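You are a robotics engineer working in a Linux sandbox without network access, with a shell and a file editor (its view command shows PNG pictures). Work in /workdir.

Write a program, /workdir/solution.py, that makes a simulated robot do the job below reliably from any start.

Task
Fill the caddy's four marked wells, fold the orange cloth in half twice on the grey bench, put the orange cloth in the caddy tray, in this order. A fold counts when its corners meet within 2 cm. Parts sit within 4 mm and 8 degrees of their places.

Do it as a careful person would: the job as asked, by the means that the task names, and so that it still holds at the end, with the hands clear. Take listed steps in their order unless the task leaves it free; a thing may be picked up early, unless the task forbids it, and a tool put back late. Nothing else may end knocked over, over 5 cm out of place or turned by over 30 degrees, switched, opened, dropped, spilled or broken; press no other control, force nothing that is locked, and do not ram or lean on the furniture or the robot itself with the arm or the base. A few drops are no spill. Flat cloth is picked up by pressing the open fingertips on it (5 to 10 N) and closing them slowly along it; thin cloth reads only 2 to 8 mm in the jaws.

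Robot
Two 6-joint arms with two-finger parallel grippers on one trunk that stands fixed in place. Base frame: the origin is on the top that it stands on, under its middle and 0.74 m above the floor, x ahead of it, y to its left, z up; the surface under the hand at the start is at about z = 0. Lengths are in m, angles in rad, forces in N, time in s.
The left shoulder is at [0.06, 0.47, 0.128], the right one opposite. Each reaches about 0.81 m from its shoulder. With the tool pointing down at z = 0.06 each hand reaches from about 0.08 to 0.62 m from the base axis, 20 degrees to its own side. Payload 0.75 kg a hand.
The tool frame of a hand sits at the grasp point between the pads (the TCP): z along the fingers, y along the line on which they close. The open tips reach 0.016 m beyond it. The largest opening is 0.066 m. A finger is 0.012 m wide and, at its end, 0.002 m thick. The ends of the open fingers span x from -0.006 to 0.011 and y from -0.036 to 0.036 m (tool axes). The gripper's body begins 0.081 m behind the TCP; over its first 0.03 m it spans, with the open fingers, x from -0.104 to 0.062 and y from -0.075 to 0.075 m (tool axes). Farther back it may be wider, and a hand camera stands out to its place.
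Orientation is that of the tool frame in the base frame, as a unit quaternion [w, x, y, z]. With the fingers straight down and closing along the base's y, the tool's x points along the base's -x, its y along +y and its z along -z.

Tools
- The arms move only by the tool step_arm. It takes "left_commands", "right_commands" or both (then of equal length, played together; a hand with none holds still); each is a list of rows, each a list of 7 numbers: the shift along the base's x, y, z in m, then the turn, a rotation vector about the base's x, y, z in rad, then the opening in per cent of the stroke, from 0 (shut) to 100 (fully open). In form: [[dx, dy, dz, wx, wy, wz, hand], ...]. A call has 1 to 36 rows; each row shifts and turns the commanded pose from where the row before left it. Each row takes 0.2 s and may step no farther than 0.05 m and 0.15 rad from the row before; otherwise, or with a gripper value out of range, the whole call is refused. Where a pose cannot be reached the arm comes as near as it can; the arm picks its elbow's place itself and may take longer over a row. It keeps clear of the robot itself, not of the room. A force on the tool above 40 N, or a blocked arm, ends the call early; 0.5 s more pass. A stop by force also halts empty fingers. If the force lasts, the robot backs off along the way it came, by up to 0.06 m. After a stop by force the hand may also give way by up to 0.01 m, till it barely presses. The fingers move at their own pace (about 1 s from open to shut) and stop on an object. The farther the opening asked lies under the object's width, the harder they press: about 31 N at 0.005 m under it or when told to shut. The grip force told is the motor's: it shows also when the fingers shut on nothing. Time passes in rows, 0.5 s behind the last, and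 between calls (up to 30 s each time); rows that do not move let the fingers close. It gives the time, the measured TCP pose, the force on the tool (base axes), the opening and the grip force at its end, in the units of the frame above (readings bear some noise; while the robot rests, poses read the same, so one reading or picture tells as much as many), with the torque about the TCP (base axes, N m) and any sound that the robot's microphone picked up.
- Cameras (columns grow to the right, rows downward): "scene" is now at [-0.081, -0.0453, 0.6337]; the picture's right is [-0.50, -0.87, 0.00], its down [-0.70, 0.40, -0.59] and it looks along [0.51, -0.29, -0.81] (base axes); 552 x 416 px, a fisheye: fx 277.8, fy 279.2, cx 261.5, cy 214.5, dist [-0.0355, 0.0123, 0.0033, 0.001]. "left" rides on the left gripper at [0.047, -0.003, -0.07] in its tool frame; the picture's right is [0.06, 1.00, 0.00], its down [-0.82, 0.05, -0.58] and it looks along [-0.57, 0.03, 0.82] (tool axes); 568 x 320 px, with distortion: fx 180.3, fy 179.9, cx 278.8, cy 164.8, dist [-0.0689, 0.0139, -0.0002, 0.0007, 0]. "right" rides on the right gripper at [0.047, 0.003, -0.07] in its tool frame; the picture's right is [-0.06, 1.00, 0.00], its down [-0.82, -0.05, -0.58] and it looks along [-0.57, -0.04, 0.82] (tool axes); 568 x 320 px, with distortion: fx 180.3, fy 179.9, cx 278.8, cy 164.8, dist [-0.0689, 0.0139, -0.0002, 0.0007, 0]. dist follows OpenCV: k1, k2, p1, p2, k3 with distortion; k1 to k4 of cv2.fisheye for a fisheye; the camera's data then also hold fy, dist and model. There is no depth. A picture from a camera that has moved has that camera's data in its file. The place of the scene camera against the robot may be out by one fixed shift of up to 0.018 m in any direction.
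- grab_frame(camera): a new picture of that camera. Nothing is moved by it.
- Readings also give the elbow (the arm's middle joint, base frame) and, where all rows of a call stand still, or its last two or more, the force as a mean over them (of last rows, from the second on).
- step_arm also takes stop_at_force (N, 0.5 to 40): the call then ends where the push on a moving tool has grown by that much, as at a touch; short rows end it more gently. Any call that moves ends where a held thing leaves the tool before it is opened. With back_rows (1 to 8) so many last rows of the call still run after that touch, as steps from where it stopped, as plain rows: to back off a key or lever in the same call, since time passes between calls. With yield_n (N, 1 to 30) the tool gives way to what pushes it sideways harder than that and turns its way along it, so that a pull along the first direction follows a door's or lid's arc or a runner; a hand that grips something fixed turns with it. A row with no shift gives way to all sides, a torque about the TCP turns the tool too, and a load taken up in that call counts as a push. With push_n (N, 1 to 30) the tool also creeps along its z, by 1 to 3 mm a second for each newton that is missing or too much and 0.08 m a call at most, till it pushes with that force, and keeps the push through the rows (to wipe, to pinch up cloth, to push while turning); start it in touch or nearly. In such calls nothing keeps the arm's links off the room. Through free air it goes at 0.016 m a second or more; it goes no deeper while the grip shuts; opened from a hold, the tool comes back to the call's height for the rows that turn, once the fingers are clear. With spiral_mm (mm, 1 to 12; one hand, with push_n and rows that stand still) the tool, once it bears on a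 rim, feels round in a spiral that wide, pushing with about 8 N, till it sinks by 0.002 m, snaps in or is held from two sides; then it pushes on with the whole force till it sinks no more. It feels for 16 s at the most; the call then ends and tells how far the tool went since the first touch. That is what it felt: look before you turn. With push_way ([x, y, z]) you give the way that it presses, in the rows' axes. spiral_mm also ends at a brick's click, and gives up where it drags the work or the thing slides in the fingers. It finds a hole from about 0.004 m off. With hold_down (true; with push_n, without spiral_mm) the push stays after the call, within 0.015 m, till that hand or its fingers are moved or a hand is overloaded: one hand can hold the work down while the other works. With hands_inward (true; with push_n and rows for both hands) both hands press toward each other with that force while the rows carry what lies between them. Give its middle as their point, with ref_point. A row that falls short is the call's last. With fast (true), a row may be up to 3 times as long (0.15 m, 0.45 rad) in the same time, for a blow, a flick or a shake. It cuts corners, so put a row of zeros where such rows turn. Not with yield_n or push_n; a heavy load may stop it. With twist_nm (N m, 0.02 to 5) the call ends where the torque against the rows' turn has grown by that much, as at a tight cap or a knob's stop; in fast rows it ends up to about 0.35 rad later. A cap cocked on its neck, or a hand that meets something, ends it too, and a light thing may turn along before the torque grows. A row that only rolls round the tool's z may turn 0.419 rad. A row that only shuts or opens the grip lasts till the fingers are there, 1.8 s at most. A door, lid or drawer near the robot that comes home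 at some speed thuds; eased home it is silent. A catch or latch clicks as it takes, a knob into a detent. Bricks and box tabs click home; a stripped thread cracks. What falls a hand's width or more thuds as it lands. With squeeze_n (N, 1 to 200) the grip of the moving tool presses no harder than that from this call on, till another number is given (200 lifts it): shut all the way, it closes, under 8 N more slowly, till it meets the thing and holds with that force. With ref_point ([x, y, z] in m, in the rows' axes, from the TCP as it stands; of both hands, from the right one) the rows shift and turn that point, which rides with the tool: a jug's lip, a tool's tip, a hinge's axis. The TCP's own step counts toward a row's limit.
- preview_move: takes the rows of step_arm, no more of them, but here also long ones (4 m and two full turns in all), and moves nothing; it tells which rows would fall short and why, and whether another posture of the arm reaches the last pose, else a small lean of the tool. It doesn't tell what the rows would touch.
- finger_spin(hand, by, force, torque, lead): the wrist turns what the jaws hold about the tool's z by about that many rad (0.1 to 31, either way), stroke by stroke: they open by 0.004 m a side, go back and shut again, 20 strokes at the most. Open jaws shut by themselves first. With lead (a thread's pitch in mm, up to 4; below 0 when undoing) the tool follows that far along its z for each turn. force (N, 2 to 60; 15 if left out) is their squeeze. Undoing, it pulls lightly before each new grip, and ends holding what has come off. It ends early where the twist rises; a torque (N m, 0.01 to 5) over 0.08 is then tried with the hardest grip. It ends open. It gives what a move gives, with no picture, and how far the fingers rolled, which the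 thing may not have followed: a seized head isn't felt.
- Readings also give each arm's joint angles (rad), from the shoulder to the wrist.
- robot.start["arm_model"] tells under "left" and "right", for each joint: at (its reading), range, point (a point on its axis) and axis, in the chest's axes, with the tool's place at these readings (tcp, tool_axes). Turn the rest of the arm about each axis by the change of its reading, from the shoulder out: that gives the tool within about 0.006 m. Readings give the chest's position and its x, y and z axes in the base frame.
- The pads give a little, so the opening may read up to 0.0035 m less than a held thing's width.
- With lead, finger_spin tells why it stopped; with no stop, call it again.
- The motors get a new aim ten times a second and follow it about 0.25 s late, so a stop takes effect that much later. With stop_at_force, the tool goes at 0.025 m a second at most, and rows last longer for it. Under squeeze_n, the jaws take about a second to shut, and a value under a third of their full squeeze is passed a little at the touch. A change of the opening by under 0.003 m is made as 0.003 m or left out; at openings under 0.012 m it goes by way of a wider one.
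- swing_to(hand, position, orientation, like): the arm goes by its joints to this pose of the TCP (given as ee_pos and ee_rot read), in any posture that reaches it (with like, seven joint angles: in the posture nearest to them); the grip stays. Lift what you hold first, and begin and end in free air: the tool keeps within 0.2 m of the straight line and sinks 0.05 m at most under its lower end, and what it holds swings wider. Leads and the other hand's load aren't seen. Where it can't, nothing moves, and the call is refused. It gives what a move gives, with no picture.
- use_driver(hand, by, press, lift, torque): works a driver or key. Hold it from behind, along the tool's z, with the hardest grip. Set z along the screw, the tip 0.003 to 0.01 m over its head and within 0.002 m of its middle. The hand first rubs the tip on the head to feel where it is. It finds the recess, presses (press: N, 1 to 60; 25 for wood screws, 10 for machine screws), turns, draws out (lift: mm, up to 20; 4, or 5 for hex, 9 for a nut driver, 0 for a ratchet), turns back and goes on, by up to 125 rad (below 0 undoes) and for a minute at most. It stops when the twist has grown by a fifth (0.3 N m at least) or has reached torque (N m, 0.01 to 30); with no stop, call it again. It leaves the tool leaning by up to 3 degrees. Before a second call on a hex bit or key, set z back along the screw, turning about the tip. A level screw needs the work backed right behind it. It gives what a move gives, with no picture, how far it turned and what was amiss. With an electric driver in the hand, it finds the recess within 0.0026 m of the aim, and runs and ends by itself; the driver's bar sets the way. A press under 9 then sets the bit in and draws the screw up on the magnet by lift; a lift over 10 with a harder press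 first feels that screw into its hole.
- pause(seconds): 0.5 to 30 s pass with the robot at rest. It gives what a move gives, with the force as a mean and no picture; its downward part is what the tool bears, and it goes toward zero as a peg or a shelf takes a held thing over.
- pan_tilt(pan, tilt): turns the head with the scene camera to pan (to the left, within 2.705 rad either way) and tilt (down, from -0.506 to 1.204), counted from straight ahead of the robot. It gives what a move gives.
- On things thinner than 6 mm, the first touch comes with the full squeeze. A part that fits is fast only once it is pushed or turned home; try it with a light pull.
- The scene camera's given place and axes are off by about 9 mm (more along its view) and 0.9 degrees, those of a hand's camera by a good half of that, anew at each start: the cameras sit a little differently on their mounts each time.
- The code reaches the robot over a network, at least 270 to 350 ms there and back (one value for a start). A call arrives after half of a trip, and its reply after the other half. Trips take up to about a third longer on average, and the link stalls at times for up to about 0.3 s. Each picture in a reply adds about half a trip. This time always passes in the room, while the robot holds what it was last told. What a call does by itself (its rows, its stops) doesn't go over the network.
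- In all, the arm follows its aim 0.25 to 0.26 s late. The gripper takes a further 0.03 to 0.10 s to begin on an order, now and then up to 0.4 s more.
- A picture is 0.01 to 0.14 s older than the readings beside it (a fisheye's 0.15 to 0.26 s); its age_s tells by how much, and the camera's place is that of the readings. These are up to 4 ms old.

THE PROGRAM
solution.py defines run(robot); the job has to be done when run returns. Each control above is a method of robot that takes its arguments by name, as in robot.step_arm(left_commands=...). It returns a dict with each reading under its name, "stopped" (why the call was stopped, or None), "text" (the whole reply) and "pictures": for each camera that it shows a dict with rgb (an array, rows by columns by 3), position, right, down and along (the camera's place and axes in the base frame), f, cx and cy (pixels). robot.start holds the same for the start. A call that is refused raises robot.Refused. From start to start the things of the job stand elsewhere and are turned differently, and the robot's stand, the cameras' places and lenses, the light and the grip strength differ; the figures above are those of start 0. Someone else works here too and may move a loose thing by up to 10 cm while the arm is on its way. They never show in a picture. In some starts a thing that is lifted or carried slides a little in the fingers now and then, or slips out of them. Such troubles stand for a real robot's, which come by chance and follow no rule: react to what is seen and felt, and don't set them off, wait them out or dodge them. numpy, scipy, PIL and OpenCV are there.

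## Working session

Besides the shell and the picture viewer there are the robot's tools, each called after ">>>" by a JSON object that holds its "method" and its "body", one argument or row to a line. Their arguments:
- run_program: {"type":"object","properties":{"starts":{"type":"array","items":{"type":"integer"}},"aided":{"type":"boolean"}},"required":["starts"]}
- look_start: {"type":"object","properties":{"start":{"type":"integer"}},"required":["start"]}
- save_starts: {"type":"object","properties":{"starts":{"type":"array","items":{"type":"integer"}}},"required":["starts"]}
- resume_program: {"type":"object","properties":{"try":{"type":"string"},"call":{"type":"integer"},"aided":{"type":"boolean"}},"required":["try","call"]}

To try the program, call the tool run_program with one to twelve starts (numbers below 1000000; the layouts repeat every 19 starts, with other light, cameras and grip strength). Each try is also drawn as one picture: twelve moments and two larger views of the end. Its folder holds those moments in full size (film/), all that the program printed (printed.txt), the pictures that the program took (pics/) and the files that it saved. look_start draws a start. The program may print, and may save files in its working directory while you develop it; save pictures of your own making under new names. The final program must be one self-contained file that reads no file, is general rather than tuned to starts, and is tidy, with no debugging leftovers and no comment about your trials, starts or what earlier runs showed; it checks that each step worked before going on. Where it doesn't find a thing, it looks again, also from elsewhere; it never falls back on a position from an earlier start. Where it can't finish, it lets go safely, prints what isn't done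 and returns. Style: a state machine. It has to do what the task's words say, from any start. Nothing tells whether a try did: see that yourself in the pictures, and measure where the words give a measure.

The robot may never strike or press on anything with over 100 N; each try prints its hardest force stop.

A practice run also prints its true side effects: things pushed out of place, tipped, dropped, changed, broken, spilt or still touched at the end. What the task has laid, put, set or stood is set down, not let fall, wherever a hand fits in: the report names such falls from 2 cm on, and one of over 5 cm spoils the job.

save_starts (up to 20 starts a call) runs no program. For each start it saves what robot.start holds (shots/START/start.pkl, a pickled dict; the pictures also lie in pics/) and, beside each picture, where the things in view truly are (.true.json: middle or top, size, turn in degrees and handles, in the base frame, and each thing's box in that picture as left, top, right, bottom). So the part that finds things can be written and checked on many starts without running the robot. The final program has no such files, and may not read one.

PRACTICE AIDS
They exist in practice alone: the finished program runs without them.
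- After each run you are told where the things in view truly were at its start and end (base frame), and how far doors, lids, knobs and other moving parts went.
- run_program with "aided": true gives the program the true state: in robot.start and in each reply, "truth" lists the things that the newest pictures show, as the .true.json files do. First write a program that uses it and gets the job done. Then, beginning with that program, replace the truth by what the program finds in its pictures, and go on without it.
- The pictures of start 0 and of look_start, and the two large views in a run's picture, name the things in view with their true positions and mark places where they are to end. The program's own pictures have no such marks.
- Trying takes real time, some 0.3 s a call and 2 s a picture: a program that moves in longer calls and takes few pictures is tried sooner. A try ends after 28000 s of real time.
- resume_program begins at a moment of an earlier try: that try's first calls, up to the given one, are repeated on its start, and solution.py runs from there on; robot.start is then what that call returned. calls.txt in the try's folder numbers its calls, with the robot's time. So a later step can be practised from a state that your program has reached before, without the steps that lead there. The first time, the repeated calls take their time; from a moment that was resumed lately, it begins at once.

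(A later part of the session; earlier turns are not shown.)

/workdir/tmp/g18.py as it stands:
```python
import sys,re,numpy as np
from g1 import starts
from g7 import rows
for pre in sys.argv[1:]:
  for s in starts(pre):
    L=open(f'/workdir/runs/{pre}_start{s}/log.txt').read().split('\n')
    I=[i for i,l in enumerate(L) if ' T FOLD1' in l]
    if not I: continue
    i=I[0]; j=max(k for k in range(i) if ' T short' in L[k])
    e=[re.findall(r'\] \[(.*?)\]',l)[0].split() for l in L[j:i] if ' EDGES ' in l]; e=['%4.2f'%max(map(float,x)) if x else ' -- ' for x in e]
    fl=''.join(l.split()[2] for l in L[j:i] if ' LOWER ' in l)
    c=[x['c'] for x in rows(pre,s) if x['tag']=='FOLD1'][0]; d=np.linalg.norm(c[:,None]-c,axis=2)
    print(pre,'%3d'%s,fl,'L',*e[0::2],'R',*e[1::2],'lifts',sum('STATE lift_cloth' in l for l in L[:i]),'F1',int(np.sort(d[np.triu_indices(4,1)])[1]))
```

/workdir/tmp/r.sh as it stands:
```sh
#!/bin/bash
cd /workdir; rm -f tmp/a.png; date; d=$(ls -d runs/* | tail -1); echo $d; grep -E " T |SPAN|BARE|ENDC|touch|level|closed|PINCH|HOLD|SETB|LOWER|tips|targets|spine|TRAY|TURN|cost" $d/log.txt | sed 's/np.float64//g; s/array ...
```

```bash
cd /workdir/tmp; python g7.py 083 2 11 16 4 8 15 0 | grep -v AIM | cut -c1-170; python g18.py 083; grep -E "PINCH|HOLD|SETBACK|closed|touch|PAIR" ../runs/083_start16/log.txt | sed -n '1,60p' | sed -E 's/np.float64//g; s/array//g; s/[(),]//g; s/ +/ /g' | cut -c1-140 | sed -n '11,48p'
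```

```text
-- 2 sense 1 PINCH 214 [23, 25] ['0.76', '0.89'] yaw -2
  230 short  up-lo (125 -29  92) (148 -16  93) lo moved (  0   0   0) (  0   0   0) tip-lo (128 -47  91)(149   0  92)
       LOWER 1 [] ['[-1,0,5]', '[8,8,1]']
  233 high   up-lo ( 81 -16  64) ( 72  -2  69) lo moved ( -1   1   0) (  0   0   0) tip-lo ( 82 -36  64)( 75  13  66)
       LOWER 1 [] ['[-3,0,5]', '[6,4,1]']
  236 high   up-lo ( 47 -11  30) ( 38   1  38) lo moved ( -1   1   0) (  0   0   0) tip-lo ( 48 -33  32)( 42  16  34)
       LOWER 1 [] ['[-1,4,5]', '[2,3,1]']
  241 down   up-lo ( 35  -7   7) ( 14   3  19) lo moved (-11   5   0) (  1   3   0) tip-lo ( 32 -37  11)( 21  16  16)
  243 free   up-lo (  8  -1   0) (-16  12   6) lo moved (-12   4  -1) ( -2  -1   0) 
  248 opened up-lo (  3  -1   1) (-17  12   3) lo moved ( -7   5  -2) (  1  -1   0) 
  250 ironed up-lo (  3   1   1) (-19  13   3) lo moved (-14   1  -2) ( -3  -6   0) 
  250 FOLD1  up-lo (  3   1   1) (-19  13   3) lo moved (-14   1  -2) ( -3  -6   0) 
-- 11 sense 1 PINCH 225 [24, 24] ['0.86', '0.93'] yaw 3
  234 short  up-lo (136 -14 100) (117 -17  84) lo moved (  0   0   0) (  0   0   0) tip-lo (141 -34  92)(123  -4  90)
       LOWER 1 [] ['[4,5,6]', '[29,21,1]']
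  237 high   up-lo ( 67 -15  70) ( 46 -19  66) lo moved (  1   0   0) (  0   0   0) tip-lo ( 74 -33  63)( 54  -8  66)
       LOWER 1 [] ['[2,0,6]', '[14,22,1]']
  240 high   up-lo ( 37 -12  37) ( 26 -15  33) lo moved (  0   0   0) (  0   0   0) tip-lo ( 46 -28  31)( 34  -5  34)
       LOWER 1 [] ['[1,-2,6]', '[13,25,1]']
  244 down   up-lo ( 11 -16  12) ( -1  -8  14) lo moved (  0   0   0) ( -1  -3   0) tip-lo ( 23 -29  10)( 11   1  18)
  246 free   up-lo ( -5 -10  -1) (-19 -11  13) lo moved (  1   1   0) ( -1  -5   0) 
  251 opened up-lo ( -9 -21  -3) (-33  -9   0) lo moved (  5   1  -2) (  2  -4   0) 
  253 ironed up-lo ( -9 -21  -4) (-33  -9   4) lo moved (  2   2  -1) ( -3  -8   0) 
  253 FOLD1  up-lo ( -9 -21  -4) (-33  -9   4) lo moved (  2   2  -1) ( -3  -8   0) 
-- 16 sense 1 PINCH 207 [23, 26] ['0.59', '0.92'] yaw 12
  291 short  up-lo ( 99 -68 104) (111 -110  76) lo moved (  0   0   0) (  0   0   0) tip-lo ( 98 -98  92)(118 -84  90)
       LOWER 0 [] ['[6,20,6]', '[-12,30,1]']
  294 high   up-lo ( 91 -31  73) ( 75 -66  60) lo moved (-30  12   0) (  7  -1   0) tip-lo ( 94 -63  62)( 78 -39  66)
       LOWER 1 [] ['[0,6,6]', '[31,7,1]']
  297 high   up-lo ( 59  -2  41) (  8 -33  51) lo moved (-48  17   0) ( 14   3   0) tip-lo ( 61 -33  33)( 10  -9  48)
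       LOWER 1 [] ['[1,4,6]', '[20,22,1]']
  302 down   up-lo ( 19   3  15) ( -7 -20  34) lo moved (-51  17   0) ( 15   3   0) tip-lo ( 22 -24   8)(  0  -3  25)
  304 free   up-lo (  6   7  -1) (-37 -12   5) lo moved (-51  17   0) ( 15   3   0) 
  309 opened up-lo (  0   6   1) (-53  -2   0) lo moved (-49  19  -1) ( 18   2   0) 
  311 ironed up-lo (  1   7   2) (-54   0   0) lo moved (-51  19  -1) ( 18   1   0) 
  311 FOLD1  up-lo (  1   7   2) (-54   0   0) lo moved (-51  19  -1) ( 18   1   0) 
-- 4 sense 1 PINCH 211 [23, 28] ['0.94', '0.77'] yaw -8
  198 short  up-lo (152  30  88) (150  30 113) lo moved (  0   0   0) (  0   0   0) tip-lo (157   7  88)(150  52  90)
       LOWER 1 [] ['[-7,-3,9]', '[-2,1,1]']
  201 high   up-lo ( 85   9  57) ( 82  21  95) lo moved (  2   0   0) ( -4  -1   0) tip-lo ( 88 -16  59)( 85  36  66)
       LOWER 1 [] ['[-1,3,9]', '[-1,6,1]']
  204 high   up-lo ( 49   5  26) ( 42  13  64) lo moved (  4   0   0) (-11  -5   0) tip-lo ( 52 -23  28)( 51  28  36)
       LOWER 1 [] ['[2,8,9]', '[-2,6,1]']
  209 down   up-lo ( 23   1   6) ( 20   8  41) lo moved ( 11  -1   0) (-28  -6   0) tip-lo ( 17 -31   6)( 41  23  19)
  211 free   up-lo ( 12  -4  -2) ( 11   2  10) lo moved ( 11   2  -4) (-29  -5   0) 
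  216 opened up-lo ( 17  -5  -5) (  9   2   6) lo moved ( 15   1  -1) (-26  -5   0) 
  218 ironed up-lo ( 18  -4  -4) ( 10   1   9) lo moved (  7  -1  -2) (-30  -9   0) 
  218 FOLD1  up-lo ( 18  -4  -4) ( 10   1   9) lo moved (  7  -1  -2) (-30  -9   0) 
-- 8 sense 1 PINCH 230 [23, 13] ['0.95', '0.65'] yaw -4
  283 short  up-lo (146  44  88) (118  43  94) lo moved (  0   0   0) (  0   0   0) tip-lo (152  20  86)(118  51  89)
       LOWER 0 [] ['[-4,-4,13]', '[7,-2,6]']
  286 high   up-lo ( 72  19  56) ( 83  21  68) lo moved (  8  -3   1) (-10  -6   0) tip-lo ( 81  -5  56)( 84  28  62)
       LOWER 1 [] ['[0,-1,14]', '[-1,5,6]']
  289 high   up-lo ( 37  12  22) ( 53  15  34) lo moved ( 14 -13   1) (-19 -17   0) tip-lo ( 45 -13  23)( 56  22  30)
       LOWER 1 [] ['[0,3,14]', '[-3,6,6]']
  293 down   up-lo ( 25  10   4) ( 40  12  14) lo moved (  9 -26  -2) (-42 -32   0) tip-lo ( 29 -17   6)( 48  21  13)
  295 free   up-lo ( 22   3   0) ( 14  10  10) lo moved (  8 -23  -8) (-42 -32   0) 
  300 opened up-lo ( 17   2   1) ( 11   9  10) lo moved ( 13 -22  -8) (-35 -31   0) 
  302 ironed up-lo ( 16   1   1) ( 11   9  11) lo moved (  8 -25  -8) (-42 -35  -1) 
  302 FOLD1  up-lo ( 16   1   1) ( 11   9  11) lo moved (  8 -25  -8) (-42 -35  -1) 
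-- 15 sense 1 PINCH 221 [24, 25] ['0.74', '0.82'] yaw 2
  204 short  up-lo (168  -6 105) (151 -10  99) lo moved (  0   0   0) (  0   0   0) tip-lo (168 -22  95)(151  12  86)
       LOWER 1 [] ['[-9,-11,1]', '[9,9,10]']
  207 high   up-lo ( 88  -6  78) ( 73 -12  72) lo moved (  0   0   0) (  0   0   0) tip-lo ( 90 -23  69)( 74  11  58)
       LOWER 1 [] ['[-7,-6,1]', '[10,11,10]']
  210 high   up-lo ( 48  -5  45) ( 33 -13  39) lo moved (  0   0   0) (  0   0   0) tip-lo ( 53 -24  37)( 38   9  27)
       LOWER 1 [] ['[-5,0,1]', '[10,12,10]']
  215 down   up-lo ( 20  -1  16) (  7 -17  16) lo moved ( -1   0   0) ( -1   0   0) tip-lo ( 29 -26  14)( 14   7   6)
  217 free   up-lo ( 17   0   9) (  4 -12  -1) lo moved ( -4   0   0) ( -6  -3   1) 
  222 opened up-lo ( 17  -1   9) ( 11  -5   1) lo moved (  1   1   0) ( -9 -10  -1) 
  224 ironed up-lo ( 16  -1   9) (  9  -4  -3) lo moved ( -4   4   0) (-12 -10   3) 
  224 FOLD1  up-lo ( 16  -1   9) (  9  -4  -3) lo moved ( -4   4   0) (-12 -10   3) 
-- 0 sense 1 PINCH 211 [26, 27] ['0.88', '0.8'] yaw 4
  193 short  up-lo (129 -37 107) (143 -30  97) lo moved (  0   0   0) (  0   0   0) tip-lo (130 -50  89)(144   1  95)
       LOWER 1 [] ['[4,-1,7]', '[-8,4,1]']
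  196 high   up-lo ( 81 -25  80) ( 87 -18  68) lo moved ( -9   2   0) (  4   1   0) tip-lo ( 85 -38  63)( 88  14  67)
       LOWER 1 [] ['[1,-3,7]', '[-2,-1,1]']
  199 high   up-lo ( 41 -19  46) ( 50 -12  36) lo moved (-13   3   0) (  5   2   0) tip-lo ( 48 -32  30)( 50  20  35)
       LOWER 1 [] ['[0,-2,7]', '[0,-3,1]']
  204 down   up-lo ( 18 -17  20) ( 24 -11  15) lo moved (-22   6   0) (  6   5   0) tip-lo ( 30 -31   8)( 21  24  16)
  206 free   up-lo (  8 -12  12) ( 14  -4   1) lo moved (-24   8  -2) (  5   4   0) 
  211 opened up-lo ( -3 -11  -1) ( 19  -1   1) lo moved (-20   8  -4) (  9   3   0) 
  213 ironed up-lo ( -5 -11  -1) ( 18  -1   1) lo moved (-23  11  -2) (  6   4   0) 
  213 FOLD1  up-lo ( -5 -11  -1) ( 18  -1   1) lo moved (-23  11  -2) (  6   4   0) 
083   0 111 L 0.92 0.91 0.88 R 0.80 0.89 0.90 lifts 2 F1 18
083   1 011 L 0.35 0.42 0.54 R  --  0.93 0.95 lifts 3 F1 15
083   2 111 L 0.83 0.91 0.94 R 0.48 0.71 0.85 lifts 2 F1 23
083   4 111 L 0.84 0.87 0.80 R  --  0.96 0.89 lifts 2 F1 18
083   5 011 L 0.86 0.92 0.90 R  --  0.81 0.86 lifts 3 F1 15
083   6 111 L 0.71 0.88 0.85 R  --  0.64 0.69 lifts 2 F1 12
083   8 011 L 0.76 0.83 0.84 R  --  0.91 0.90 lifts 3 F1 18
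083  11 111 L 0.88 0.93 0.91 R 0.22 0.17  --  lifts 2 F1 34
083  12 111 L 0.79 0.90 0.92 R 0.16 0.32 0.44 lifts 2 F1 13
083  15 111 L 0.92 0.97 0.97 R 0.20 0.22 0.25 lifts 2 F1 18
083  16 011 L  --  0.86 0.93 R  --  0.52 0.28 lifts 5 F1 54
083  18 111 L 0.41 0.56 0.62 R 0.88 0.92 0.91 lifts 7 F1 24
#219 touch right [-0.5 0.4 -0.8]
#221 closed left [-2.1 25.4 -2.6] 0.0023
#221 closed right [ -0.7 -20.8 -0.7] 0.008
#222 PINCH 215 {'left': 0.023456926439950537 'right': 0.022300754112774754} [0.89 0.88]
#222 HOLD left 0.0023 21.0 3 [-12 17 1]
#222 HOLD right 0.0 16.3 0 [-21 -12 -10]
#225 SETBACK the cloth is not in the fingers
#229 PAIR 0.8 272 -180 [0.1 -90 9 0.0 90 9]
#241 touch left [ 0.9 -3.7 -2.5]
#241 touch right [-1.4 1.2 -0.3]
#243 closed left [-1.4 24.1 -2.5] 0.0027
#243 closed right [ -0.2 -21.5 -1. ] 0.0
#244 PINCH 216 {'left': 0.022653235657311536 'right': 0.021872690861097596} [0.54 0.93]
#244 HOLD left 0.0023 20.9 3 [-5 29 17]
#244 HOLD right 0.0 14.9 0 [-53 -4 -18]
#247 SETBACK the cloth is not in the fingers
#251 PAIR 0.6 272 -180 [0.1 -90 9 0.0 90 9]
#264 touch left [ 1.2 -2.1 -2.4]
#264 touch right [-5.2 -0.9 0.3]
#266 closed left [-0.9 25.4 -3.1] 0.0027
#266 closed right [ -4.5 -22. 0.2] 0.0087
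#267 SETBACK stopped in row 3 right hand: the held thing left the tool; the commanded pose is now the measured one
#273 PAIR 0.7 272 179 [0.1 -91 9 0.0 89 9]
#285 touch left [ 1.7 -2.8 -2.6]
#285 touch right [-4.2 1.7 0.4]
#287 closed left [-1.4 23.9 -3. ] 0.0027
#287 closed right [ -4.5 -19.7 -0. ] 0.0019
#288 PINCH 207 {'left': 0.022702307224869902 'right': 0.026327245060072852} [0.59 0.92]
#288 HOLD left 0.0023 21.7 3 [-5 32 11]
#288 HOLD right 0.0019 5.1 0 [ -1 -27 10]
#290 HOLD left 0.0023 21.0 3 [ 0 33 12]
#290 HOLD right 0.0019 4.3 0 [ 4 -29 -7]
#291 HOLD left 0.0023 21.3 3 [-6 30 13]
#291 HOLD right 0.0019 4.7 0 [ -2 -28 -14]
#294 HOLD left 0.0023 20.8 3 [-9 30 10]
#294 HOLD right 0.0019 4.8 0 [ 3 -27 -6]
#297 HOLD left 0.0027 20.6 3 [-9 30 8]
#297 HOLD right 0.0019 4.5 0 [ 3 -24 3]
```

```bash
cd /workdir/tmp; python g17.py 083; for p in 082 083; do for d in ../runs/${p}_start*; do awk '/STATE lay_half/{n=0; a=""} /T high/{if(!n++) a=p2" | "p1} {p2=p1; p1=$0} /T FOLD1/{print a; exit}' $d/log.txt | sed -E 's/ +/ /g' | python -c "
import sys,re
l=sys.stdin.read(); print('${d##*/}', [re.findall(r'F \[(.*?)\]',x)[0].split(',')[1] for x in l.split('|')], [x.split()[-2:] for x in l.split('|')], [round(float(re.findall(r'lag \[(.*?)\]',x)[0].split()[1])) for x in l.split('|')])"; done; done
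```

```text
fold 1 L -1 -0.5 1 inset 21±0 true 22±0
fold 1 L -0.5 -0.35 1 inset 25±0 true 18±0
fold 1 L -0.22 -0.08 25 inset 23±2 true 20±10
fold 1 L -0.08 0.08 2 inset 17±1 true 6±4
fold 1 L 0.08 0.22 2 inset 18±2 true 18±4
fold 1 R -0.5 -0.35 1 inset 27±0 true 2±0
fold 1 R -0.35 -0.22 1 inset 26±0 true 29±0
fold 1 R -0.22 -0.08 26 inset 25±2 true 17±7
fold 1 R 0.08 0.22 1 inset 7±0 true 6±0
fold 1 R 0.22 0.35 2 inset 14±2 true 14±7
fold 2 L -1 -0.5 9 inset 27±1 true 18±6
fold 2 R -1 -0.5 9 inset 27±2 true -94±15
082_start1 [' -7.6', ' 13.1'] [['0.0022', '22.0'], ['0.0024', '23.2']] [0, 0]
082_start10 [' -5.6', ' 14.3'] [['0.0024', '33.3'], ['0.0019', '30.8']] [0, 1]
082_start13 [' -6.0', ' 15.3'] [['0.0022', '25.7'], ['0.0022', '21.8']] [1, 1]
082_start14 [' -5.6', ' -8.4'] [['0.0022', '5.4'], ['0.0016', '28.6']] [0, -3]
082_start16 [' -7.3', ' -3.6'] [['0.0023', '20.7'], ['0.0019', '14.5']] [2, -1]
082_start17 [' -5.7', ' 13.1'] [['0.0017', '32.8'], ['0.0022', '33.0']] [3, -2]
082_start2 [' -17.0', ' 21.3'] [['0.002', '33.4'], ['0.0028', '32.8']] [-4, 5]
082_start3 [' -7.2', ' 10.0'] [['0.0019', '25.0'], ['0.0018', '24.7']] [-1, 0]
082_start4 [' -9.3', ' 16.5'] [['0.0028', '5.0'], ['0.0022', '28.6']] [0, 0]
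082_start6 [' -9.5', ' 17.1'] [['0.0029', '4.3'], ['0.0022', '33.4']] [-1, 0]
082_start7 [' -6.2', ' 16.0'] [['0.0021', '33.0'], ['0.0021', '33.5']] [0, -2]
082_start9 [' -9.9', ' -4.3'] [['0.0022', '24.7'], ['0.0025', '23.1']] [-2, 0]
083_start0 [' -9.9', ' 12.5'] [['0.0025', '30.8'], ['0.0028', '3.6']] [0, 0]
083_start1 [' -12.0', ' 17.7'] [['0.0031', '8.8'], ['0.0022', '24.4']] [-1, 2]
083_start11 [' -7.0', ' 13.9'] [['0.0022', '26.5'], ['0.003', '6.5']] [3, -2]
083_start12 [' -4.1', ' 9.3'] [['0.0022', '20.7'], ['0.0022', '20.8']] [-1, 1]
083_start15 [' -8.8', ' 11.2'] [['0.0018', '31.9'], ['0.0016', '28.3']] [1, -1]
083_start16 [' -9.1', ' 20.5'] [['0.0023', '20.8'], ['0.0019', '4.8']] [-2, -1]
083_start18 [' -10.5', ' 11.8'] [['0.002', '28.2'], ['0.0024', '28.3']] [0, 0]
083_start2 [' -6.8', ' 15.9'] [['0.0026', '32.3'], ['0.0022', '33.1']] [2, 1]
083_start4 [' -6.1', ' 12.9'] [['0.0022', '30.3'], ['0.0018', '29.7']] [-1, 0]
083_start5 [' -7.7', ' 14.6'] [['0.002', '33.0'], ['0.0023', '32.6']] [1, 0]
083_start6 [' -9.0', ' 20.0'] [['0.0022', '33.5'], ['0.0016', '31.2']] [-1, 2]
083_start8 [' -8.7', ' 15.6'] [['0.0023', '32.3'], ['0.0027', '32.4']] [1, 0]
```

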